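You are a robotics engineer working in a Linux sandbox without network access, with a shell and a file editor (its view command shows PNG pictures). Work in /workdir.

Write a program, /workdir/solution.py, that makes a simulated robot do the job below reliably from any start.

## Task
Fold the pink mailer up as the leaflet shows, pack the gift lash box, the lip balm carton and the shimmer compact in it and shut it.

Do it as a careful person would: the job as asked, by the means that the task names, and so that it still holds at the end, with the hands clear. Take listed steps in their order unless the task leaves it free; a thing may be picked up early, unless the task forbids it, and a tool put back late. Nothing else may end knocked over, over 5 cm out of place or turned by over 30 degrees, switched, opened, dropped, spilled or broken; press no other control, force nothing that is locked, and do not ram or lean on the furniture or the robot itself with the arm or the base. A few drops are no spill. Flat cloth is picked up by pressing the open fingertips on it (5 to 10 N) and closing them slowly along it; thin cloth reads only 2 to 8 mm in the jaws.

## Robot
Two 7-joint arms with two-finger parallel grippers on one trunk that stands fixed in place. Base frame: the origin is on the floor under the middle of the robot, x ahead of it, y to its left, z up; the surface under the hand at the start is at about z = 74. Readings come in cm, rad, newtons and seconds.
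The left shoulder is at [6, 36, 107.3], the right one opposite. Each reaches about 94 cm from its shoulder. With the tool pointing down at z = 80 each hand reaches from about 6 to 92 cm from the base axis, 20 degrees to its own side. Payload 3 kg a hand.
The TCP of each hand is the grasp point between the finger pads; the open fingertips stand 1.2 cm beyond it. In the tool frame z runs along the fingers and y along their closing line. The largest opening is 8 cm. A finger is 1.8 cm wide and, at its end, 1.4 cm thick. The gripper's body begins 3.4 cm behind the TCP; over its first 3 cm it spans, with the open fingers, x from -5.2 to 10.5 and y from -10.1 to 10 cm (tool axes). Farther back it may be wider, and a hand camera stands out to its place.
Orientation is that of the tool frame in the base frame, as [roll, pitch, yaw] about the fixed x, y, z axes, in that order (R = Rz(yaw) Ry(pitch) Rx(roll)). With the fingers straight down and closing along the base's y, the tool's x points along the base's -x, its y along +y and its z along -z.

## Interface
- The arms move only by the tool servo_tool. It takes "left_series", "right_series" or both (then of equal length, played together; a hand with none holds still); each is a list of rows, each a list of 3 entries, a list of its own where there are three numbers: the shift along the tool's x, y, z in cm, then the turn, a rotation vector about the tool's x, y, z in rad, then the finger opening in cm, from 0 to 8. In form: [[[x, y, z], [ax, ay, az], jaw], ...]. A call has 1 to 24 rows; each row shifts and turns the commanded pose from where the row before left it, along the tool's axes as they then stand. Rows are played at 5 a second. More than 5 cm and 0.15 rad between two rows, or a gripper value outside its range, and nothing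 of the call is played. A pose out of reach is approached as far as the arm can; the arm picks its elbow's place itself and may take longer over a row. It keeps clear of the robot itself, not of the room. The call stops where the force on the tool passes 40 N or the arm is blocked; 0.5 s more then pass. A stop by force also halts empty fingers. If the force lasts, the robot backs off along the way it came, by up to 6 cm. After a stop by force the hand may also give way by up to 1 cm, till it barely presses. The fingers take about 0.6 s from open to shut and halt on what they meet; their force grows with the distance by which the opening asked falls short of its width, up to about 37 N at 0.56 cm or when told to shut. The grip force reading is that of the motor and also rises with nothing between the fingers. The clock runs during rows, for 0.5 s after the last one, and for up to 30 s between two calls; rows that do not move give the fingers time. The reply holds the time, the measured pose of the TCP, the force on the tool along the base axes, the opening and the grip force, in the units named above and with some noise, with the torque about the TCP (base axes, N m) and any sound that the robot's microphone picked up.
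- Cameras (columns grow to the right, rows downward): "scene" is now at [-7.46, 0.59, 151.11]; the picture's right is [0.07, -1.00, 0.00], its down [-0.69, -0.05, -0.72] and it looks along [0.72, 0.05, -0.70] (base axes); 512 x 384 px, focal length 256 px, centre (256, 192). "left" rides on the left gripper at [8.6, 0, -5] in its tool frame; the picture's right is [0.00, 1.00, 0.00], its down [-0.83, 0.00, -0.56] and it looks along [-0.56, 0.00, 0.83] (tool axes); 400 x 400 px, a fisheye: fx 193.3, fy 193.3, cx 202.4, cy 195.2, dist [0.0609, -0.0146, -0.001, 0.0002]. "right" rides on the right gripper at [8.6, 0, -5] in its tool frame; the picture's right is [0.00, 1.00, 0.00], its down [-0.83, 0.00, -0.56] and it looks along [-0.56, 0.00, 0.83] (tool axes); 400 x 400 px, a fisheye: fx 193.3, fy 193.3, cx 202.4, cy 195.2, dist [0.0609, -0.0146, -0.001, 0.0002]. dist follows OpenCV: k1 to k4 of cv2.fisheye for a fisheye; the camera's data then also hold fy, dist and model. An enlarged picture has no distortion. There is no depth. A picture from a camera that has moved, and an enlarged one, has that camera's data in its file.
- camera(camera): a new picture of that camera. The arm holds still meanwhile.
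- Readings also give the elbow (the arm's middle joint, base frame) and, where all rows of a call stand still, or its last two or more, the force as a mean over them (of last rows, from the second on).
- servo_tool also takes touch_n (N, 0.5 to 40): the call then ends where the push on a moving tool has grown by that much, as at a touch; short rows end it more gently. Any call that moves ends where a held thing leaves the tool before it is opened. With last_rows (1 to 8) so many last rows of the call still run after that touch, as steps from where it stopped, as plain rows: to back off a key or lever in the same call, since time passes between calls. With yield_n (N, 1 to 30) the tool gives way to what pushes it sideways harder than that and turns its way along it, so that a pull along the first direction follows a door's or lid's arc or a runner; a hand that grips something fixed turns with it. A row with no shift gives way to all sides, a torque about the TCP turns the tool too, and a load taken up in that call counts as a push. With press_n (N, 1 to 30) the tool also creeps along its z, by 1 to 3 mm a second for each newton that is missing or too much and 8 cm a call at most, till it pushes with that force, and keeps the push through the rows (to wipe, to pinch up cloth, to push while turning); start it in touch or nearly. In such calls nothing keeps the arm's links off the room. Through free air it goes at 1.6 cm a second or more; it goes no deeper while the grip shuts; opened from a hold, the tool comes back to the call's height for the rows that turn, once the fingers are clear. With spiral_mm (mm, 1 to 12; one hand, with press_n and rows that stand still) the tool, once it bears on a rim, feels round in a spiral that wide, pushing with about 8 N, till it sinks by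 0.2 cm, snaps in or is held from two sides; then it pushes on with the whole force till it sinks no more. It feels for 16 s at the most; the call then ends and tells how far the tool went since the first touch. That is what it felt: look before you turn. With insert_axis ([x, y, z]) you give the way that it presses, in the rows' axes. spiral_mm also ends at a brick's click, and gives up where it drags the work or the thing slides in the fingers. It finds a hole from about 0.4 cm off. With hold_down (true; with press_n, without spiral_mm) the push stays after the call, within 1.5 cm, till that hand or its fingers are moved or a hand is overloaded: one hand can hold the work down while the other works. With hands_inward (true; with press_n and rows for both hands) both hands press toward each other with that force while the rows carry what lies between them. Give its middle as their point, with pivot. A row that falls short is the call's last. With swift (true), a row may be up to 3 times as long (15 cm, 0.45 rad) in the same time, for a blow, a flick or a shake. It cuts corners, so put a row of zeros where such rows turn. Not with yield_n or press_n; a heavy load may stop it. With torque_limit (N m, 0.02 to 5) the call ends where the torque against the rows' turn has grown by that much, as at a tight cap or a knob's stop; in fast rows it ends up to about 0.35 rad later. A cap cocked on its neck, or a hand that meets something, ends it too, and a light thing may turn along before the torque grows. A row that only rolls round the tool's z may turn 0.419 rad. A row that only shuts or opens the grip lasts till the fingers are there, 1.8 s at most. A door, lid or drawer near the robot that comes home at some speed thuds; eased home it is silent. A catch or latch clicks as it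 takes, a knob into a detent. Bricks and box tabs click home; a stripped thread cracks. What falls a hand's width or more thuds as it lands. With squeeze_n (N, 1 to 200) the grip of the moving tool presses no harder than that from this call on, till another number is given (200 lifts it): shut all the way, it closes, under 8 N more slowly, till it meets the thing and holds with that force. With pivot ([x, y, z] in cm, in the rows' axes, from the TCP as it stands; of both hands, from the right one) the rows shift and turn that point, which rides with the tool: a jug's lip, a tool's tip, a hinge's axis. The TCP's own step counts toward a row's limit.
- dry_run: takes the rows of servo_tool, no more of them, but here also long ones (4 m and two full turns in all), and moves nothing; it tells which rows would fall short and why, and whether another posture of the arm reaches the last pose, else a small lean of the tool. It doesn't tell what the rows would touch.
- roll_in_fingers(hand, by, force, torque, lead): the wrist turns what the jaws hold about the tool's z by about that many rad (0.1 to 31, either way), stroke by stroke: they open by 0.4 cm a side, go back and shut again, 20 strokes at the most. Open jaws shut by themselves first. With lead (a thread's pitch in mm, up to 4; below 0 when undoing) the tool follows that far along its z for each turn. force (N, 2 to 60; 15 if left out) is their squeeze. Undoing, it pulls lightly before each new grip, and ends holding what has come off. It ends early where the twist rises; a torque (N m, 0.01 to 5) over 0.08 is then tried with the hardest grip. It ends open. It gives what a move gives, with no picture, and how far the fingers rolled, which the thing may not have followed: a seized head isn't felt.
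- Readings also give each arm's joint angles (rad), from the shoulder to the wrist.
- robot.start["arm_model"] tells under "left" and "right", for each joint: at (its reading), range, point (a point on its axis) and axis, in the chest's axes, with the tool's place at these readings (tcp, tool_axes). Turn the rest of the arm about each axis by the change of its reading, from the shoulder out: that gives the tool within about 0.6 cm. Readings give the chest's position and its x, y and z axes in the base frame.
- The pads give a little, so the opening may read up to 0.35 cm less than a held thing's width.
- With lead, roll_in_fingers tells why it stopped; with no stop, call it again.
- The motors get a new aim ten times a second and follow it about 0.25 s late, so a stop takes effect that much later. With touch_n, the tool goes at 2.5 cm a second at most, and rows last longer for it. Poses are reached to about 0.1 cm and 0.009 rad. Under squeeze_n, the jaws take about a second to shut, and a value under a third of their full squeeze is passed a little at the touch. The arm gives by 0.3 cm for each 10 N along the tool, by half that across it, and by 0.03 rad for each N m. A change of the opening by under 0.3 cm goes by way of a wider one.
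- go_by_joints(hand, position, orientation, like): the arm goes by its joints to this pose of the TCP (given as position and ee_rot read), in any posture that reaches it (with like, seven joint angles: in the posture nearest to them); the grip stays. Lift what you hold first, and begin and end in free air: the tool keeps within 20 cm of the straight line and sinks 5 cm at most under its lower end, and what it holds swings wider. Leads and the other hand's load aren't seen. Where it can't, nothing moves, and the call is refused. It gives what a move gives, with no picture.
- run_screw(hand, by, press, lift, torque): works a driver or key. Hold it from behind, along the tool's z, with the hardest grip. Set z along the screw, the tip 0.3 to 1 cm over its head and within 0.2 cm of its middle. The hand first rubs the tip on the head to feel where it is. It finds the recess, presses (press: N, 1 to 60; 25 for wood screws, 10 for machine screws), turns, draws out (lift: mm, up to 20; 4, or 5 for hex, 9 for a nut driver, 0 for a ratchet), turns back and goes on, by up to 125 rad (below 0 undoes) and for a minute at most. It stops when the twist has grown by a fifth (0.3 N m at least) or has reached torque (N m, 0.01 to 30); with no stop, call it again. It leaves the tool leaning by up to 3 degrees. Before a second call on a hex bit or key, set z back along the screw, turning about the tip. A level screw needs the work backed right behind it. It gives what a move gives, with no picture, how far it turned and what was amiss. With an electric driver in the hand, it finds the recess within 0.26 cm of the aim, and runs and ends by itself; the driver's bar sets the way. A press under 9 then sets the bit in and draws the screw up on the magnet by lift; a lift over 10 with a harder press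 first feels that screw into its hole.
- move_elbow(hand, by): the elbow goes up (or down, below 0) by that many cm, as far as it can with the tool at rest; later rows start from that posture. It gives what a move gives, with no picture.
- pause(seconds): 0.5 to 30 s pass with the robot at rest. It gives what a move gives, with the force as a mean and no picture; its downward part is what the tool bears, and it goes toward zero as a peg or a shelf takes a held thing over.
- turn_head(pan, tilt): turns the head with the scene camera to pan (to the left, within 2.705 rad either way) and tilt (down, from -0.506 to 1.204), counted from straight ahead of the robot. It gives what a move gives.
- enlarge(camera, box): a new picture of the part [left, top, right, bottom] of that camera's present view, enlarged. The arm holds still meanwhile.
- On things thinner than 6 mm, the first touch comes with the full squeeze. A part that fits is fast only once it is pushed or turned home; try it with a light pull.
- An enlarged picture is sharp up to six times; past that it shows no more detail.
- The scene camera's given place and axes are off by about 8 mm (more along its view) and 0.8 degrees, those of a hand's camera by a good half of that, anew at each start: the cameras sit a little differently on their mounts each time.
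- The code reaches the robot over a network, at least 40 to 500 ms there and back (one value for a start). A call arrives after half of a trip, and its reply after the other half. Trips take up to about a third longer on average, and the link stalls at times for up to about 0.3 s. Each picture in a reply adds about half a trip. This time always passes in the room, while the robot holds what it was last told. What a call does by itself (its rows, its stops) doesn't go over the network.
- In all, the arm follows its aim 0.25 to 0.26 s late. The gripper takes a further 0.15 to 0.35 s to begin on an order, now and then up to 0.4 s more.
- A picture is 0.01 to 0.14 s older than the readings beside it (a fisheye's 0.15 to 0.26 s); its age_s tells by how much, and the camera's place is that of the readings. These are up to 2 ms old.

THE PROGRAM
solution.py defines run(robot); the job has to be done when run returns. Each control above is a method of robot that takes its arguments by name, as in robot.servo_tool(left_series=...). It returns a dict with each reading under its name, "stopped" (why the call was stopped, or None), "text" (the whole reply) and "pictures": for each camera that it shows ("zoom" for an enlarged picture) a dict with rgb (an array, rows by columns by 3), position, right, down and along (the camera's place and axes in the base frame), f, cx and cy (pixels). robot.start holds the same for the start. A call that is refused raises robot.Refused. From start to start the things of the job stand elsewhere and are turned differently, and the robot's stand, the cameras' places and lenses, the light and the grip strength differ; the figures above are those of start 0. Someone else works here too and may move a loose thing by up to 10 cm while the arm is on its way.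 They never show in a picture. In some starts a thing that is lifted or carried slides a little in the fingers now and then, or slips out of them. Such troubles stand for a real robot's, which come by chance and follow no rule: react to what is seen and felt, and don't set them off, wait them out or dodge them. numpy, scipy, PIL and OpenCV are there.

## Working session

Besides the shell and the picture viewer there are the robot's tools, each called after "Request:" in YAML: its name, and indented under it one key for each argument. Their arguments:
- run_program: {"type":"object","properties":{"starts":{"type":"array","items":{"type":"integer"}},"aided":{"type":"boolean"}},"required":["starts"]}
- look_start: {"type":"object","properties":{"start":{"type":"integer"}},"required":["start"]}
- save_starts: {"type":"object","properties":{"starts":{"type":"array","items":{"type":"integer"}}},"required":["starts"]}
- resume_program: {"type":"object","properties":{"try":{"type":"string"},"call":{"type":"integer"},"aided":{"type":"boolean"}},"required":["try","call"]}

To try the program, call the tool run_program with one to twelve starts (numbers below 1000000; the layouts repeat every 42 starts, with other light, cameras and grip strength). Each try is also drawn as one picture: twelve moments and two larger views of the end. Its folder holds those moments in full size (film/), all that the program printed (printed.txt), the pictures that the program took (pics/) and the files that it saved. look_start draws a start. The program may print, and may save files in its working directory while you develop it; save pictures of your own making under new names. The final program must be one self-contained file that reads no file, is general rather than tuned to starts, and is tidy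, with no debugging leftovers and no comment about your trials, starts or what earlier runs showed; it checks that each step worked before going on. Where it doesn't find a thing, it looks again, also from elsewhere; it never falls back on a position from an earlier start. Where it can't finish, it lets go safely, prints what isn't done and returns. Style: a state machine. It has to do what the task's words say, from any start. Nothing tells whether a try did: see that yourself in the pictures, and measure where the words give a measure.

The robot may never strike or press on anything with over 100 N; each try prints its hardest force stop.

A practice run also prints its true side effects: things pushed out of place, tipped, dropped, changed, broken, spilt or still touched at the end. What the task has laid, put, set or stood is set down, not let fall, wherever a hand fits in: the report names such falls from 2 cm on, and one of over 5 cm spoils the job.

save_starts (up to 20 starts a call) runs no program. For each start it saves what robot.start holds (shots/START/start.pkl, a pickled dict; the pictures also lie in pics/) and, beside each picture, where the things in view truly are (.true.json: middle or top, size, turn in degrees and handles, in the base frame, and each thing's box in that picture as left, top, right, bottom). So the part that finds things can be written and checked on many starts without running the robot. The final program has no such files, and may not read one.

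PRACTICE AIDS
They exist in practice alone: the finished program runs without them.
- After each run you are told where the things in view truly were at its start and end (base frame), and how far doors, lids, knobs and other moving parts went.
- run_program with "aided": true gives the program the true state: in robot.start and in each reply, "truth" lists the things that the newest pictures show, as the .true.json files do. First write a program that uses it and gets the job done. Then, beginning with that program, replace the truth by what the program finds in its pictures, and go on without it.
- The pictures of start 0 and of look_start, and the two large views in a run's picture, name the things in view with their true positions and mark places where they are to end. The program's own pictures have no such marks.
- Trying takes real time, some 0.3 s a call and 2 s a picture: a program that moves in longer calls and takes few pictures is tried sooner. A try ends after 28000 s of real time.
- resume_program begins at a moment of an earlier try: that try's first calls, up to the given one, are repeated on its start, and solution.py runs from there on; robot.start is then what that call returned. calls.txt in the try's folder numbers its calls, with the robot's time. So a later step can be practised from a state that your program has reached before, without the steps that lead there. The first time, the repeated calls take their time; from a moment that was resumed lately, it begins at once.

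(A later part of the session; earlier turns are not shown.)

Request:
run_program:
  starts: [91,96,97,127,171,89,109]
  aided: true

```text
start 91: the program ran to its end; ended at 851 s after 492 calls; force stops 0; side effects: none; picture: runs/069_start91/film.png
truly, at the start (base frame, cm): pink mailer middle [51.7, 6.2, 74.1], turned -105.0 degrees; gift lash box middle [49.8, -43.5, 75.4], turned -91.0 degrees; pink mailer inside top [52.0, 6.1, 74.3], turned -105.0 degrees; lip balm carton middle [50.1, -34.7, 75.4], turned -91.0 degrees; shimmer compact middle [50.3, -25.9, 75.4], turned 179.0 degrees; gift board middle [50.1, -34.7, 74.3], turned 179.0 degrees; pink mailer front wall middle [42.5, 8.7, 74.1], turned to 0.0 degrees (shut 90.0, open 0.0); pink mailer right front ear middle [39.2, -3.7, 74.1], turned to -0.0 degrees (shut 90.0, open 0.0); pink mailer right inner wall middle [46.2, -13.5, 74.1], turned to 0.0 degrees (shut 90.0, open 0.0); pink mailer right outer wall middle [48.1, -6.8, 74.1], turned to 0.0 degrees (shut 90.0, open 0.0); pink mailer right wall top middle [47.1, -10.2, 74.1], turned to 0.0 degrees (shut 90.0, open 0.0); pink mailer left front ear middle [46.0, 21.1, 74.1], turned to -0.0 degrees (shut 90.0, open 0.0); pink mailer back wall middle [60.9, 3.7, 74.1], turned to -0.0 degrees (shut 90.0, open 0.0); pink mailer right back ear middle [57.3, -8.7, 74.1], turned to 0.0 degrees (shut 90.0, open 0.0); pink mailer left outer wall middle [55.2, 19.2, 74.1], turned to 0.0 degrees (shut 90.0, open 0.0); pink mailer left wall top middle [56.2, 22.6, 74.1], turned to 0.0 degrees (shut 90.0, open 0.0)
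truly, at the end (base frame, cm): pink mailer middle [52.3, 14.8, 74.1], turned -90.0 degrees; gift board middle [50.1, -34.7, 74.3], turned 179.0 degrees; pink mailer left wall top middle [52.3, 24.8, 80.5], turned to 88.1 degrees (shut 90.0, open 0.0); pink mailer left outer wall middle [52.3, 25.1, 77.3], turned to 89.5 degrees (shut 90.0, open 0.0); pink mailer left inner wall middle [52.3, 24.4, 77.4], turned to 91.2 degrees (shut 90.0, open 0.0)
truly, parts that move: pink mailer front wall turns from 90 (shut) to 0 (open) degrees: 0 at the start, 0 to 98.1 on the way, 86 at the end; pink mailer right front ear turns from 90 (shut) to 0 (open) degrees: -0 at the start, -0.1 to 155.8 on the way, 89.5 at the end; pink mailer right inner wall turns from 90 (shut) to 0 (open) degrees: 0 at the start, 0 to 122 on the way, 87.9 at the end; pink mailer right outer wall turns from 90 (shut) to 0 (open) degrees: 0 at the start, -0.4 to 90.4 on the way, 89.5 at the end; pink mailer right wall top turns from 90 (shut) to 0 (open) degrees: 0 at the start, -0.1 to 92.6 on the way, 91.4 at the end; pink mailer left front ear turns from 90 (shut) to 0 (open) degrees: -0 at the start, -0 to 154.4 on the way, 89.5 at the end; pink mailer back wall turns from 90 (shut) to 0 (open) degrees: -0 at the start, -0 to 151.1 on the way, 88.4 at the end; pink mailer right back ear turns from 90 (shut) to 0 (open) degrees: 0 at the start, -39.9 to 150.1 on the way, 89.5 at the end

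start 96: the program ran to its end; ended at 840 s after 435 calls; force stops 0; side effects: none; picture: runs/069_start96/film.png
truly, at the start (base frame, cm): pink mailer middle [53.1, 27.4, 74.1], turned -149.0 degrees; gift lash box middle [60.8, -14.3, 75.4], turned 43.0 degrees; pink mailer inside top [53.3, 27.1, 74.3], turned -149.0 degrees; lip balm carton middle [54.3, -20.3, 75.4], turned 43.0 degrees; shimmer compact middle [47.9, -26.2, 75.4], turned -47.0 degrees; gift board middle [54.3, -20.3, 74.3], turned -47.0 degrees; pink mailer left front ear middle [59.2, 42.1, 74.1], turned to -0.0 degrees (shut 90.0, open 0.0); pink mailer left outer wall middle [64.6, 34.4, 74.1], turned to 0.0 degrees (shut 90.0, open 0.0); pink mailer front wall middle [48.2, 35.6, 74.1], turned to 0.0 degrees (shut 90.0, open 0.0); pink mailer left wall top middle [67.6, 36.2, 74.1], turned to 0.0 degrees (shut 90.0, open 0.0); pink mailer left inner wall middle [70.6, 38.0, 74.1], turned to 0.0 degrees (shut 90.0, open 0.0); pink mailer left back ear middle [69.0, 26.0, 74.1], turned to 0.0 degrees (shut 90.0, open 0.0); pink mailer back wall middle [58.1, 19.2, 74.1], turned to -0.0 degrees (shut 90.0, open 0.0); pink mailer right front ear middle [37.2, 28.8, 74.1], turned to -0.0 degrees (shut 90.0, open 0.0); pink mailer right outer wall middle [41.5, 20.4, 74.1], turned to 0.0 degrees (shut 90.0, open 0.0); pink mailer right lid wing middle [53.1, 5.1, 74.1], turned to 0.0 degrees (shut 90.0, open 0.0)
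truly, at the end (base frame, cm): pink mailer middle [50.2, 14.7, 74.1], turned -89.0 degrees; pink mailer left wall top middle [50.1, 24.7, 80.5], turned to 88.5 degrees (shut 90.0, open 0.0); pink mailer left outer wall middle [50.1, 25.1, 77.3], turned to 89.6 degrees (shut 90.0, open 0.0); pink mailer left inner wall middle [50.1, 24.4, 77.4], turned to 90.8 degrees (shut 90.0, open 0.0); pink mailer lid middle [50.4, 14.7, 80.2], turned to 91.9 degrees (shut 90.0, open 0.0); pink mailer front wall middle [43.6, 14.6, 77.3], turned to 86.3 degrees (shut 90.0, open 0.0); pink mailer tuck flap middle [44.1, 14.6, 77.2], turned to 87.5 degrees (shut 90.0, open 0.0)
truly, parts that move: pink mailer left front ear turns from 90 (shut) to 0 (open) degrees: -0 at the start, -0 to 156.2 on the way, 89.5 at the end; pink mailer left outer wall turns from 90 (shut) to 0 (open) degrees: 0 at the start, -0.4 to 90.4 on the way, 89.6 at the end; pink mailer front wall turns from 90 (shut) to 0 (open) degrees: 0 at the start, 0 to 98.9 on the way, 86.3 at the end; pink mailer left wall top turns from 90 (shut) to 0 (open) degrees: 0 at the start, 0 to 97.9 on the way, 88.5 at the end; pink mailer left inner wall turns from 90 (shut) to 0 (open) degrees: 0 at the start, 0 to 109.2 on the way, 90.8 at the end; pink mailer left back ear turns from 90 (shut) to 0 (open) degrees: 0 at the start, -45.1 to 147.5 on the way, 89.6 at the end; pink mailer back wall turns from 90 (shut) to 0 (open) degrees: -0 at the start, -0.1 to 152.4 on the way, 90.2 at the end; pink mailer right front ear turns from 90 (shut) to 0 (open) degrees: -0 at the start, -0 to 155.7 on the way, 89.5 at the end

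start 97: the program ran to its end; ended at 1002 s after 470 calls; force stops 0; side effects: none; picture: runs/069_start97/film.png
truly, at the start (base frame, cm): pink mailer middle [53.1, 19.6, 74.1], turned 20.0 degrees; gift lash box middle [46.9, -10.9, 75.4], turned -165.0 degrees; pink mailer inside top [53.0, 19.9, 74.3], turned 20.0 degrees; lip balm carton middle [55.4, -8.5, 75.4], turned -165.0 degrees; shimmer compact middle [63.9, -6.2, 75.4], turned 105.0 degrees; pink mailer back wall middle [49.8, 28.6, 74.1], turned to -0.0 degrees (shut 90.0, open 0.0); pink mailer right back ear middle [62.0, 32.8, 74.1], turned to 0.0 degrees (shut 90.0, open 0.0); pink mailer lid middle [46.6, 37.4, 74.1], turned to 0.0 degrees (shut 90.0, open 0.0); pink mailer right lid wing middle [57.4, 41.4, 74.1], turned to 0.0 degrees (shut 90.0, open 0.0); gift board middle [55.4, -8.5, 74.3], turned 105.0 degrees; pink mailer right outer wall middle [65.8, 24.2, 74.1], turned to 0.0 degrees (shut 90.0, open 0.0); pink mailer right wall top middle [69.1, 25.4, 74.1], turned to 0.0 degrees (shut 90.0, open 0.0); pink mailer left back ear middle [37.8, 24.0, 74.1], turned to 0.0 degrees (shut 90.0, open 0.0); pink mailer tuck flap middle [43.5, 45.9, 74.1], turned to -0.0 degrees (shut 90.0, open 0.0); pink mailer right inner wall middle [72.3, 26.5, 74.1], turned to 0.0 degrees (shut 90.0, open 0.0); pink mailer left lid wing middle [35.7, 33.5, 74.1], turned to 0.0 degrees (shut 90.0, open 0.0)
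truly, at the end (base frame, cm): pink mailer middle [51.4, 21.0, 74.1], turned -89.0 degrees; pink mailer left wall top middle [51.3, 31.0, 80.5], turned to 87.6 degrees (shut 90.0, open 0.0); pink mailer left outer wall middle [51.3, 31.4, 77.3], turned to 89.6 degrees (shut 90.0, open 0.0); pink mailer left inner wall middle [51.3, 30.7, 77.4], turned to 91.7 degrees (shut 90.0, open 0.0); pink mailer lid middle [51.5, 21.0, 80.2], turned to 90.9 degrees (shut 90.0, open 0.0); pink mailer front wall middle [44.9, 20.9, 77.3], turned to 86.7 degrees (shut 90.0, open 0.0); pink mailer tuck flap middle [45.3, 20.9, 77.2], turned to 88.7 degrees (shut 90.0, open 0.0); pink mailer back wall middle [57.8, 21.1, 77.3], turned to 91.2 degrees (shut 90.0, open 0.0)
truly, parts that move: pink mailer back wall turns from 90 (shut) to 0 (open) degrees: -0 at the start, -0 to 151.9 on the way, 91.2 at the end; pink mailer right back ear turns from 90 (shut) to 0 (open) degrees: 0 at the start, -43.3 to 148.8 on the way, 89.6 at the end; pink mailer lid turns from 90 (shut) to 0 (open) degrees: 0 at the start, -3.1 to 93.1 on the way, 90.9 at the end; pink mailer right lid wing turns from 90 (shut) to 0 (open) degrees: 0 at the start, 0 to 172 on the way, 94.7 at the end; pink mailer right outer wall turns from 90 (shut) to 0 (open) degrees: 0 at the start, -0.3 to 90.4 on the way, 89.6 at the end; pink mailer right wall top turns from 90 (shut) to 0 (open) degrees: 0 at the start, -0.2 to 87.5 on the way, 84.6 at the end; pink mailer left back ear turns from 90 (shut) to 0 (open) degrees: 0 at the start, -43.3 to 146.5 on the way, 89.6 at the end; pink mailer tuck flap turns from 90 (shut) to 0 (open) degrees: -0 at the start, -0 to 113.9 on the way, 88.7 at the end

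start 127: the program ran to its end; ended at 1095 s after 573 calls; force stops 1, the hardest at 41 N; side effects: none; picture: runs/069_start127/film.png
truly, at the start (base frame, cm): pink mailer middle [55.9, 10.0, 74.1], turned -86.0 degrees; gift lash box middle [69.8, -24.9, 75.4], turned -7.0 degrees; pink mailer inside top [56.3, 10.0, 74.3], turned -86.0 degrees; lip balm carton middle [61.1, -23.9, 75.4], turned -7.0 degrees; shimmer compact middle [52.4, -22.8, 75.4], turned -97.0 degrees; pink mailer back wall middle [65.5, 10.7, 74.1], turned to -0.0 degrees (shut 90.0, open 0.0); gift board middle [61.1, -23.9, 74.3], turned -97.0 degrees; pink mailer left back ear middle [64.3, 23.5, 74.1], turned to 0.0 degrees (shut 90.0, open 0.0); pink mailer lid middle [74.8, 11.5, 74.1], turned to 0.0 degrees (shut 90.0, open 0.0); pink mailer left outer wall middle [54.9, 23.4, 74.1], turned to 0.0 degrees (shut 90.0, open 0.0); pink mailer right back ear middle [66.3, -2.1, 74.1], turned to 0.0 degrees (shut 90.0, open 0.0); pink mailer left lid wing middle [74.1, 23.0, 74.1], turned to 0.0 degrees (shut 90.0, open 0.0); pink mailer front wall middle [46.5, 9.2, 74.1], turned to 0.0 degrees (shut 90.0, open 0.0); pink mailer right outer wall middle [57.0, -3.5, 74.1], turned to 0.0 degrees (shut 90.0, open 0.0); pink mailer left wall top middle [54.6, 26.9, 74.1], turned to 0.0 degrees (shut 90.0, open 0.0); pink mailer right lid wing middle [75.9, 0.0, 74.1], turned to 0.0 degrees (shut 90.0, open 0.0)
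truly, at the end (base frame, cm): pink mailer middle [51.9, 14.9, 74.1], turned -93.0 degrees; pink mailer left wall top middle [52.4, 24.9, 80.5], turned to 89.0 degrees (shut 90.0, open 0.0); pink mailer left outer wall middle [52.4, 25.3, 77.3], turned to 89.6 degrees (shut 90.0, open 0.0); pink mailer left inner wall middle [52.4, 24.6, 77.4], turned to 90.3 degrees (shut 90.0, open 0.0); pink mailer front wall middle [45.4, 15.2, 77.3], turned to 87.7 degrees (shut 90.0, open 0.0); pink mailer tuck flap middle [45.8, 15.2, 77.2], turned to 88.7 degrees (shut 90.0, open 0.0); pink mailer lid middle [51.9, 14.9, 80.2], turned to 90.9 degrees (shut 90.0, open 0.0)
truly, parts that move: pink mailer back wall turns from 90 (shut) to 0 (open) degrees: -0 at the start, -0 to 150.4 on the way, 91.2 at the end; pink mailer left back ear turns from 90 (shut) to 0 (open) degrees: 0 at the start, -37.1 to 148.6 on the way, 89.6 at the end; pink mailer lid turns from 90 (shut) to 0 (open) degrees: 0 at the start, -1.7 to 90.9 on the way, 90.9 at the end; pink mailer left outer wall turns from 90 (shut) to 0 (open) degrees: 0 at the start, 0 to 90.5 on the way, 89.6 at the end; pink mailer right back ear turns from 90 (shut) to 0 (open) degrees: 0 at the start, -37.1 to 148.1 on the way, 89.6 at the end; pink mailer left lid wing turns from 90 (shut) to 0 (open) degrees: 0 at the start, 0 to 172 on the way, 94.8 at the end; pink mailer front wall turns from 90 (shut) to 0 (open) degrees: 0 at the start, 0 to 97.9 on the way, 87.7 at the end; pink mailer right outer wall turns from 90 (shut) to 0 (open) degrees: 0 at the start, -0.6 to 90.4 on the way, 89.6 at the end

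start 171: the program ran to its end; ended at 1129 s after 615 calls; force stops 1, the hardest at 40 N; side effects: none; picture: runs/069_start171/film.png
truly, at the start (base frame, cm): pink mailer middle [53.2, 16.0, 74.1], turned -73.0 degrees; gift lash box middle [63.6, -16.9, 75.4], turned 71.0 degrees; pink mailer inside top [53.5, 16.1, 74.3], turned -73.0 degrees; lip balm carton middle [60.6, -25.2, 75.4], turned 71.0 degrees; shimmer compact middle [57.7, -33.5, 75.4], turned -19.0 degrees; pink mailer back wall middle [62.3, 18.8, 74.1], turned to -0.0 degrees (shut 90.0, open 0.0); pink mailer front wall middle [44.1, 13.2, 74.1], turned to 0.0 degrees (shut 90.0, open 0.0); pink mailer right outer wall middle [57.1, 3.0, 74.1], turned to 0.0 degrees (shut 90.0, open 0.0); pink mailer left outer wall middle [49.2, 28.9, 74.1], turned to 0.0 degrees (shut 90.0, open 0.0); pink mailer right back ear middle [65.9, 6.4, 74.1], turned to 0.0 degrees (shut 90.0, open 0.0); pink mailer left back ear middle [58.4, 31.0, 74.1], turned to 0.0 degrees (shut 90.0, open 0.0); pink mailer right front ear middle [47.9, 0.9, 74.1], turned to -0.0 degrees (shut 90.0, open 0.0); pink mailer right wall top middle [58.1, -0.3, 74.1], turned to 0.0 degrees (shut 90.0, open 0.0); pink mailer left front ear middle [40.4, 25.5, 74.1], turned to -0.0 degrees (shut 90.0, open 0.0); pink mailer left wall top middle [48.2, 32.2, 74.1], turned to 0.0 degrees (shut 90.0, open 0.0); pink mailer lid middle [71.3, 21.5, 74.1], turned to 0.0 degrees (shut 90.0, open 0.0)
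truly, at the end (base frame, cm): pink mailer middle [55.2, 14.9, 74.1], turned -94.0 degrees; gift lash box middle [55.9, 20.1, 75.1], turned -93.0 degrees; lip balm carton middle [54.7, 9.5, 75.1], turned 86.0 degrees; shimmer compact middle [55.0, 14.9, 75.1], turned -25.0 degrees; pink mailer left lid wing middle [55.4, 24.0, 81.8], turned to 93.5 degrees (shut 90.0, open 0.0); pink mailer left wall top middle [55.9, 24.9, 80.5], turned to 86.6 degrees (shut 90.0, open 0.0); pink mailer tuck flap middle [48.1, 15.4, 86.9], turned to 33.7 degrees (shut 90.0, open 0.0); pink mailer left outer wall middle [55.9, 25.3, 77.3], turned to 89.6 degrees (shut 90.0, open 0.0); pink mailer left inner wall middle [55.8, 24.6, 77.4], turned to 92.8 degrees (shut 90.0, open 0.0); gift board middle [60.6, -25.2, 74.3], turned -19.0 degrees; pink mailer lid middle [56.2, 14.9, 83.7], turned to 57.3 degrees (shut 90.0, open 0.0)
truly, parts that move: pink mailer back wall turns from 90 (shut) to 0 (open) degrees: -0 at the start, -0 to 152.5 on the way, 91.2 at the end; pink mailer front wall turns from 90 (shut) to 0 (open) degrees: 0 at the start, 0 to 98.4 on the way, 91.2 at the end; pink mailer right outer wall turns from 90 (shut) to 0 (open) degrees: 0 at the start, -0.6 to 90.4 on the way, 89.6 at the end; pink mailer left outer wall turns from 90 (shut) to 0 (open) degrees: 0 at the start, 0 to 90.4 on the way, 89.6 at the end; pink mailer right back ear turns from 90 (shut) to 0 (open) degrees: 0 at the start, -45.4 to 150 on the way, 89.6 at the end; pink mailer left back ear turns from 90 (shut) to 0 (open) degrees: 0 at the start, -45.4 to 147.2 on the way, 89.6 at the end; pink mailer right front ear turns from 90 (shut) to 0 (open) degrees: -0 at the start, -0 to 154.2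 on the way, 89.6 at the end; pink mailer right wall top turns from 90 (shut) to 0 (open) degrees: 0 at the start, 0 to 88.4 on the way, 84.7 at the end

start 89: the program ran to its end; ended at 1176 s after 579 calls; force stops 3, the hardest at 47 N; side effects: pr lashes was dropped, not set down; gift lash box was let fall 8 cm into its place; shimmer compact was let fall 5 cm into its place; picture: runs/069_start89/film.png
truly, at the start (base frame, cm): pink mailer middle [44.5, 10.3, 74.1], turned -59.0 degrees; gift lash box middle [41.0, -32.3, 75.4], turned 173.0 degrees; pink mailer inside top [44.8, 10.5, 74.3], turned -59.0 degrees; lip balm carton middle [49.7, -33.4, 75.4], turned 173.0 degrees; shimmer compact middle [58.4, -34.4, 75.4], turned 83.0 degrees; gift board middle [49.7, -33.4, 74.3], turned 83.0 degrees; pink mailer right back ear middle [59.2, 4.1, 74.1], turned to 0.0 degrees (shut 90.0, open 0.0); pink mailer right lid wing middle [66.8, 10.2, 74.1], turned to 0.0 degrees (shut 90.0, open 0.0); pink mailer right outer wall middle [51.4, -1.3, 74.1], turned to 0.0 degrees (shut 90.0, open 0.0); pink mailer right wall top middle [53.2, -4.3, 74.1], turned to 0.0 degrees (shut 90.0, open 0.0); pink mailer right inner wall middle [55.0, -7.2, 74.1], turned to 0.0 degrees (shut 90.0, open 0.0); pink mailer back wall middle [52.7, 15.2, 74.1], turned to -0.0 degrees (shut 90.0, open 0.0); pink mailer lid middle [60.7, 20.0, 74.1], turned to 0.0 degrees (shut 90.0, open 0.0); pink mailer tuck flap middle [68.4, 24.7, 74.1], turned to -0.0 degrees (shut 90.0, open 0.0); pink mailer right front ear middle [43.0, -5.6, 74.1], turned to -0.0 degrees (shut 90.0, open 0.0); mailer leaflet middle [93.1, 15.3, 87.3], turned -95.0 degrees
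truly, at the end (base frame, cm): pink mailer middle [45.8, 20.1, 74.1], turned -80.0 degrees; gift lash box middle [45.8, 19.2, 75.1], turned 100.0 degrees; pink mailer inside top [46.2, 20.2, 74.3], turned -80.0 degrees; lip balm carton middle [46.4, 14.6, 75.1], turned 99.0 degrees; shimmer compact middle [45.6, 11.4, 76.7], turned 10.0 degrees; pink mailer left lid wing middle [45.1, 29.1, 84.6], turned to 95.2 degrees (shut 90.0, open 0.0); pink mailer left wall top middle [44.0, 30.0, 80.5], turned to 89.0 degrees (shut 90.0, open 0.0); pink mailer left outer wall middle [44.0, 30.3, 77.3], turned to 89.6 degrees (shut 90.0, open 0.0); pink mailer left inner wall middle [44.1, 29.6, 77.4], turned to 90.3 degrees (shut 90.0, open 0.0); pink mailer tuck flap middle [42.7, 19.6, 90.2], turned to 73.8 degrees (shut 90.0, open 0.0); gift board middle [49.7, -33.4, 74.3], turned 83.0 degrees; pink mailer lid middle [48.7, 20.6, 85.7], turned to 31.1 degrees (shut 90.0, open 0.0); pink mailer front wall middle [39.3, 19.0, 77.3], turned to 86.7 degrees (shut 90.0, open 0.0); pink mailer back wall middle [52.0, 21.2, 77.3], turned to 91.2 degrees (shut 90.0, open 0.0); pink mailer right lid wing middle [48.2, 11.4, 84.6], turned to 94.7 degrees (shut 90.0, open 0.0)
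truly, parts that move: pink mailer right back ear turns from 90 (shut) to 0 (open) degrees: 0 at the start, -46.1 to 149 on the way, 89.6 at the end; pink mailer right lid wing turns from 90 (shut) to 0 (open) degrees: 0 at the start, 0 to 172 on the way, 94.7 at the end; pink mailer right outer wall turns from 90 (shut) to 0 (open) degrees: 0 at the start, -0.8 to 90.4 on the way, 89.6 at the end; pink mailer right wall top turns from 90 (shut) to 0 (open) degrees: 0 at the start, 0 to 89.6 on the way, 88.4 at the end; pink mailer right inner wall turns from 90 (shut) to 0 (open) degrees: 0 at the start, 0 to 111.9 on the way, 91 at the end; pink mailer back wall turns from 90 (shut) to 0 (open) degrees: -0 at the start, -0 to 152.7 on the way, 91.2 at the end; pink mailer lid turns from 90 (shut) to 0 (open) degrees: 0 at the start, -3.3 to 54.5 on the way, 31.1 at the end; pink mailer tuck flap turns from 90 (shut) to 0 (open) degrees: -0 at the start, -0 to 123.6 on the way, 73.8 at the end

start 109: the program ran to its end; ended at 1006 s after 479 calls; force stops 0; side effects: pr lashes was dropped, not set down; gift lash box was let fall 7 cm into its place; shimmer compact was let fall 3 cm into its place; picture: runs/069_start109/film.png
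truly, at the start (base frame, cm): pink mailer middle [62.5, 16.3, 74.1], turned 17.0 degrees; gift lash box middle [65.0, -9.6, 75.4], turned 43.0 degrees; pink mailer inside top [62.4, 16.7, 74.3], turned 17.0 degrees; lip balm carton middle [58.6, -15.7, 75.4], turned 43.0 degrees; shimmer compact middle [52.2, -21.7, 75.4], turned -47.0 degrees; gift board middle [58.6, -15.7, 74.3], turned -47.0 degrees; pink mailer left back ear middle [47.5, 21.6, 74.1], turned to 0.0 degrees (shut 90.0, open 0.0); pink mailer left lid wing middle [45.9, 31.2, 74.1], turned to 0.0 degrees (shut 90.0, open 0.0); pink mailer back wall middle [59.7, 25.5, 74.1], turned to -0.0 degrees (shut 90.0, open 0.0); pink mailer left outer wall middle [49.6, 12.4, 74.1], turned to 0.0 degrees (shut 90.0, open 0.0); pink mailer lid middle [57.0, 34.4, 74.1], turned to 0.0 degrees (shut 90.0, open 0.0); pink mailer left wall top middle [46.3, 11.3, 74.1], turned to 0.0 degrees (shut 90.0, open 0.0); pink mailer left inner wall middle [43.0, 10.3, 74.1], turned to 0.0 degrees (shut 90.0, open 0.0); pink mailer tuck flap middle [54.3, 43.1, 74.1], turned to -0.0 degrees (shut 90.0, open 0.0); pink mailer left front ear middle [53.0, 3.5, 74.1], turned to -0.0 degrees (shut 90.0, open 0.0); pink mailer right lid wing middle [68.0, 38.0, 74.1], turned to 0.0 degrees (shut 90.0, open 0.0)
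truly, at the end (base frame, cm): pink mailer middle [52.4, 17.1, 74.1], turned -90.0 degrees; pink mailer left wall top middle [52.4, 27.1, 80.5], turned to 87.5 degrees (shut 90.0, open 0.0); pink mailer left outer wall middle [52.4, 27.5, 77.3], turned to 89.6 degrees (shut 90.0, open 0.0); pink mailer left inner wall middle [52.4, 26.7, 77.4], turned to 91.8 degrees (shut 90.0, open 0.0); pink mailer front wall middle [45.8, 17.1, 77.3], turned to 86.8 degrees (shut 90.0, open 0.0); pink mailer lid middle [52.4, 17.1, 80.2], turned to 90.9 degrees (shut 90.0, open 0.0); pink mailer tuck flap middle [46.3, 17.1, 77.2], turned to 88.6 degrees (shut 90.0, open 0.0)
truly, parts that move: pink mailer left back ear turns from 90 (shut) to 0 (open) degrees: 0 at the start, -42.1 to 147.6 on the way, 89.6 at the end; pink mailer left lid wing turns from 90 (shut) to 0 (open) degrees: 0 at the start, 0 to 172 on the way, 95.8 at the end; pink mailer back wall turns from 90 (shut) to 0 (open) degrees: -0 at the start, -0 to 151.6 on the way, 91.2 at the end; pink mailer left outer wall turns from 90 (shut) to 0 (open) degrees: 0 at the start, -0.1 to 90.4 on the way, 89.6 at the end; pink mailer lid turns from 90 (shut) to 0 (open) degrees: 0 at the start, -3 to 92.2 on the way, 90.9 at the end; pink mailer left wall top turns from 90 (shut) to 0 (open) degrees: 0 at the start, 0 to 98.4 on the way, 87.5 at the end; pink mailer left inner wall turns from 90 (shut) to 0 (open) degrees: 0 at the start, 0 to 107 on the way, 91.8 at the end; pink mailer tuck flap turns from 90 (shut) to 0 (open) degrees: -0 at the start, -0 to 119.5 on the way, 88.6 at the end
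```

```bash
cd /workdir; for s in 91 96 97 127 171 89 109; do echo "--- $s"; grep -E "Could not|TROUBLE|lies|packed|Not done|HALT|Error|heard|INJECTED \('drop|recover a.*LID~|shut a.*LID~" runs/069_start$s/printed.txt | cut -c1-130; done; grep -E "^! " runs/069_start9[67]/printed.txt | cut -c10-150
```

```text
--- 91
  #208 heard: click, click
  #239 heard: click, click
   lies [-5.22 -0.37  1.1 ] -91.0
   lies [ 5.13 -0.51  1.1 ] -89.0
Could not pack the shimmer compact: the shimmer compact is not in the fingers.
   lies [0.01 0.5  1.1 ] 145.0
L31 #485 t839 shut a0.75 1s (52.3,14.8,-90.0) err[-0.13  0.05  0.01] ri=88(92) |LID~102 tu~90
The mailer is packed and shut.
--- 96
  #212 heard: click, click
  #251 heard: click, click
   lies [-5.21 -0.27  1.1 ] 91.0
   lies [ 5.27 -0.22  1.1 ] 91.0
   lies [-0.05 -0.43  1.1 ] -60.0
L28 #428 t827 shut a0.77 1s (50.2,14.7,-89.2) err[-0.07 -0.01 -0.06] rw=89(102) |LID~88 tu~85
The mailer is packed and shut.
--- 97
  #213 heard: click, click
Could not roll in the right side: the right side did not latch.
  #266 heard: click, click
   lies [-5.1   0.05  1.1 ] 90.0
   lies [ 5.36 -0.02  1.1 ] 90.0
   lies [0.06 0.03 1.1 ] 79.0
L30 #463 t987 shut a0.81 1s (51.4,21.0,-89.2) err[-0.03  0.03 -0.04]  |LID~95 tu~89
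The mailer is packed and shut.
--- 127
Could not roll in the right side: INJECTED ('latch', 'at(z, 1.1) for z in (2.5', 1, 1.0).
  #231 heard: click, click
Could not roll in the left side: stopped in row 9 (left hand): the force on the tool passed its limit at 41 N (the readings are fr
  #304 heard: click, click
   lies [-5.19  0.21  1.1 ] -90.0
   lies [5.41 0.18 1.1 ] -90.0
INJECTED ('drop', 'gift.slot, 9', 3, 13.0)
Could not pack the shimmer compact: the shimmer compact is not in the fingers.
   lies [0.09 0.58 1.1 ] -170.0
Could not shut the lid: INJECTED ('shut', '*path, step=1', 1, 0.45).
L34 #543 t1024 recover a0.81 1s (51.8,14.9,-92.2) err[-0.    0.01 -0.02] rr=84(88) |LID~15 tu~71
L36 #566 t1082 shut a0.82 1s (51.9,14.9,-92.5) err[-0.01  0.   -0.02] rr=84(88) |LID~94 tu~89
The mailer is packed and shut.
--- 171
  #198 heard: click, click
Could not roll in the left side: INJECTED ('latch', 'at(z, 1.1) for z in (2.5', 2, 1.0).
  #268 heard: click, click
INJECTED ('drop', 'gift.slot, 9', 1, 11.0)
Could not pack the gift lash box: the gift lash box is not in the fingers.
   lies [-5.21  0.49  1.1 ] -81.0
   lies [ 5.29 -0.13  1.1 ] 98.0
   lies [-0.07 -0.14  1.1 ] -13.0
Could not shut the lid: stopped in row 8 (left hand): the force on the tool passed its limit at 40 N (the readings are from after 
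L34 #508 t898 recover a0.72 1s (52.9,15.2,-88.9) err[0.12 0.12 0.23]  |LID~53 tu~48
L36 #531 t956 shut a0.66 1s (54.5,15.0,-93.1) err[ 0.15  0.23 -0.19] lw=94(106) |LID~57 tu~33
Could not shut the lid: the lid does not stay shut.
L37 #545 t976 recover a0.71 1s (54.5,15.0,-93.1) err[0.14 0.19 0.02] lw=94(107) |LID~56 tu~36
L39 #569 t1036 shut a0.68 1s (54.9,15.0,-93.3) err[0.14 0.18 0.24] lw=94(113) rw=93(103) |LID~54 tu~38
Could not shut the lid: the lid does not stay shut.
L40 #584 t1058 recover a0.70 1s (54.9,15.0,-93.3) err[0.14 0.17 0.2 ] rw=93(103) lw=94(118) |LID~52 tu~39
L42 #607 t1116 shut a0.71 1s (55.2,14.9,-93.6) err[ 0.08  0.17 -0.06] rw=93(102) lw=94(130) |LID~54 tu~39
Could not shut the lid: the lid does not stay shut.
Not done: shut the lid.
--- 89
  #196 heard: click, click
  #233 heard: click, click
INJECTED ('drop', 'gift.slot, 9', 1, 1.0)
Could not pack the gift lash box: the gift lash box is not in the fingers.
   lies [0.96 0.06 1.1 ] 90.0
   lies [4.97 0.05 1.9 ] 89.0
Could not pack the shimmer compact: the shimmer compact is not in the fingers.
INJECTED ('drop', 'gift.slot, 9', 3, 9.0)
Could not pack the shimmer compact: the shimmer compact is not in the fingers.
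   lies [8.67 0.71 2.8 ] 5.0
Could not shut the lid: stopped in row 4 (left hand): the force on the tool passed its limit at 47 N (the readings are from after 
L35 #516 t1038 recover a0.77 1s (50.6,14.8,-90.0) err[-0.12  0.02 -0.16]  |LID~28 tu~68
Could not shut the lid: stopped in row 24 (left hand): the force on the tool passed its limit at 44 N (the readings are from after
L37 #539 t1091 recover a0.74 1s (46.4,18.1,-81.4) err[-0.19  0.08  1.16]  |LID~24 tu~78
Could not shut the lid: stopped in row 24 (left hand): the force on the tool passed its limit at 42 N (the readings are from after
L39 #566 t1148 recover a0.75 1s (45.3,17.9,-79.1) err[  -0.15    0.06 -179.64]  |LID~65 tu~103
Could not shut the lid: the right hand fell 26 cm short.
Not done: shut the lid.
--- 109
  #217 heard: click, click
  #258 heard: click, click
INJECTED ('drop', 'gift.slot, 9', 1, 8.5)
Could not pack the gift lash box: the gift lash box is not in the fingers.
   lies [ 4.9  -0.18  1.1 ] -91.0
   lies [ 5.1  -0.43  2.7 ] 90.0
   lies [-0.11 -0.33  1.1 ] -63.0
L31 #471 t989 shut a0.81 1s (52.4,17.1,-90.0) err[-0.02  0.11  0.22]  |LID~94 tu~89
The mailer is packed and shut.
```

```bash
cd /workdir; grep -B8 -A3 "did not latch" runs/069_start97/printed.txt | cut -c1-170; grep -E "^L1[3-6]" runs/069_start97/printed.txt | cut -c1-150; grep -B12 "passed its limit at 41 N (the readings are from after the stop); the commanded pose is now the measured one\.$" runs/069_start127/printed.txt | cut -c1-170; grep -E "^L1[5-8]" runs/069_start127/printed.txt | cut -c1-150; grep -A12 "L39" runs/069_start89/printed.txt | cut -c1-170 | head -8
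```

```text
. #212 press:1585 r e[0.33 0.22 1.88] 1d F[-2. -6. 30.] w0.93/16
  #213 heard: click, click
. #213 press:1585 r e[0.34 0.27 1.7 ] 1d F[-1. -1. 27.] w1.20/2
. #214 press:1585 r e[0.29 0.29 1.43] 1d F[-0. -1. 21.] w1.37/0
. #215 latch:1601 r e[ 0.01 -0.05  0.11] 0d F[-0.  1. -0.] w2.99/0
. #216 stand_front:1249 l e[-0.08  0.02 -0.08] 0d F[0. 0. 2.] w0.26/32
. #217 withdraw:1219 r e[ 0.07 -0.07  0.08] 0d F[ 0. -0. -0.] w7.98/0
L13 #221 t497 fold_side a0.61 1s (51.0,33.1,-89.8) err[ 0.08  0.08 -0.23] fr=87 ba=84 rfe=90(85) ri=93(63) LID=0 |ro~75 rr~63
Could not roll in the right side: the right side did not latch.
== recover [] #221 t497
. #222 free_hands:1301 r e[ 0.05 -0.01  0.01] 0d F[-1. -0.  1.] w7.98/0
. #223 free_hands:1302 r e[-0.09 -0.02  0.05] 0d F[ 1.  0. -0.] w7.98/0
L13 #221 t497 fold_side a0.61 1s (51.0,33.1,-89.8) err[ 0.08  0.08 -0.23] fr=87 ba=84 rfe=90(85) ri=93(63) LID=0 |ro~75 rr~63
L14 #236 t530 recover a0.81 1s (51.0,33.0,-90.0) err[-0.01 -0.02 -0.13] rr=87(57) rfe=90(84) ro=90 ri=93(103) |fr~87
L15 #247 t548 present a0.76 0s (52.1,15.0,-89.7) err[ 0.04  0.04 -0.49] fr=87 ba=84 LID=0 |
L16 #250 t548 look_at_ears a0.77 0s (52.2,15.0,-90.0) err[ 0.02 -0.06 -0.19] fr=87 ba=84 lfe=88 LID=0 |lbe~82
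. #262 bear:777 r e[0.13 0.2  0.75] 1d F[-0. -1. 16.] w0.29/25
. #264 raise_flap:1553 l e[0.02 0.01 0.04] 0d F[0. 1. 1.] w0.00/20
. #266 roll_in:1562 l e[0.01 0.09 0.28] 0d F[0. 3. 6.] w3.57/3
. #267 latch:1569 l e[ 0.04 -0.27  0.29] 1d F[-0. -4.  7.] w1.88/20
. #268 latch:1577 l e[ 0.04 -0.11  0.29] 1d F[-1.  1.  8.] w1.89/19
. #269 latch:1589 l e[0.26 0.06 0.89] 1d F[ 2.  3. 17.] w1.43/11
! #270 press:1585 l e[0.38 0.13 1.35] 1d F[ 0.  8. 34.] w1.43/11 q[ 0.3  0.4 -0.   2.5  0.   0.2  0.2]
. #271 latch:1594 l e[-0.09  0.13 -0.17] 0d F[ 2.  4. -4.] w1.42/11
. #272 latch:1595 l e[-0.08  0.11 -0.2 ] 0d F[ 2.  4. -3.] w1.42/8
  #273 STOP stopped in row 9 (left hand): the force on the tool passed its limit at 41 N (the readings are from after the 
   text: left joints allow a turn about the tool's z of: [4.712, -0.175] stops so far: 1, the hardest at 41 N stopped in row 9 (left hand): the force on the tool passed i
! #273 press:1585 l e[0.42 0.14 1.63] 1d F[3. 0. 2.] w1.24/8 q[ 0.3  0.4 -0.   2.5  0.   0.2  0.2]
Could not roll in the left side: stopped in row 9 (left hand): the force on the tool passed its limit at 41 N (the readings are from after the stop); the commanded pose i
L15 #257 t512 look_at_ears a0.80 0s (52.1,15.0,-90.0) err[ 0.12  0.04 -0.29] fr=87 ba=84 lfe=89 LID=2 |lbe~85
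L16 #289 t586 recover a0.77 1s (52.1,15.0,-90.3) err[ 0.05 -0.   -0.05] lr=52 li=62 lo=52 |fr~85
L17 #311 t632 fold_side a0.72 1s (52.2,15.0,-90.3) err[0.24 0.03 0.74] fr=86 ba=86 LID=2 li=89(98) |lo~87 lr~72
L18 #320 t644 pack a0.80 0s (50.9,14.9,-90.0) err[ 0.06 -0.02  0.04] LID=2 fr=86 ba=86 |
L39 #566 t1148 recover a0.75 1s (45.3,17.9,-79.1) err[  -0.15    0.06 -179.64]  |LID~65 tu~103
== shut [] #566 t1148
L40 #569 t1148 shut a0.75 0s (45.3,17.9,-79.1) err[  -0.14    0.06 -179.59]  |
   text: right joints allow a turn about the tool's z of: [1.745, -4.189] stops so far: 3, the hardest at 47 N
! #571 shut:1777 r e[ -0.79 -26.29   2.6 ] 62d F[-0. -0.  0.] w6.99/0 q[ 0.6  0.7  0.6  1.6 -0.7  1.5  0.4]
Could not shut the lid: the right hand fell 26 cm short.
. #572 free_hands:1301 r e[-0.02 -0.16 -0.22] 0d F[-1.  0. -0.] w7.98/0
   text: right joints allow a turn about the tool's z of: [0.175, -4.189] stops so far: 3, the hardest at 47 N
```

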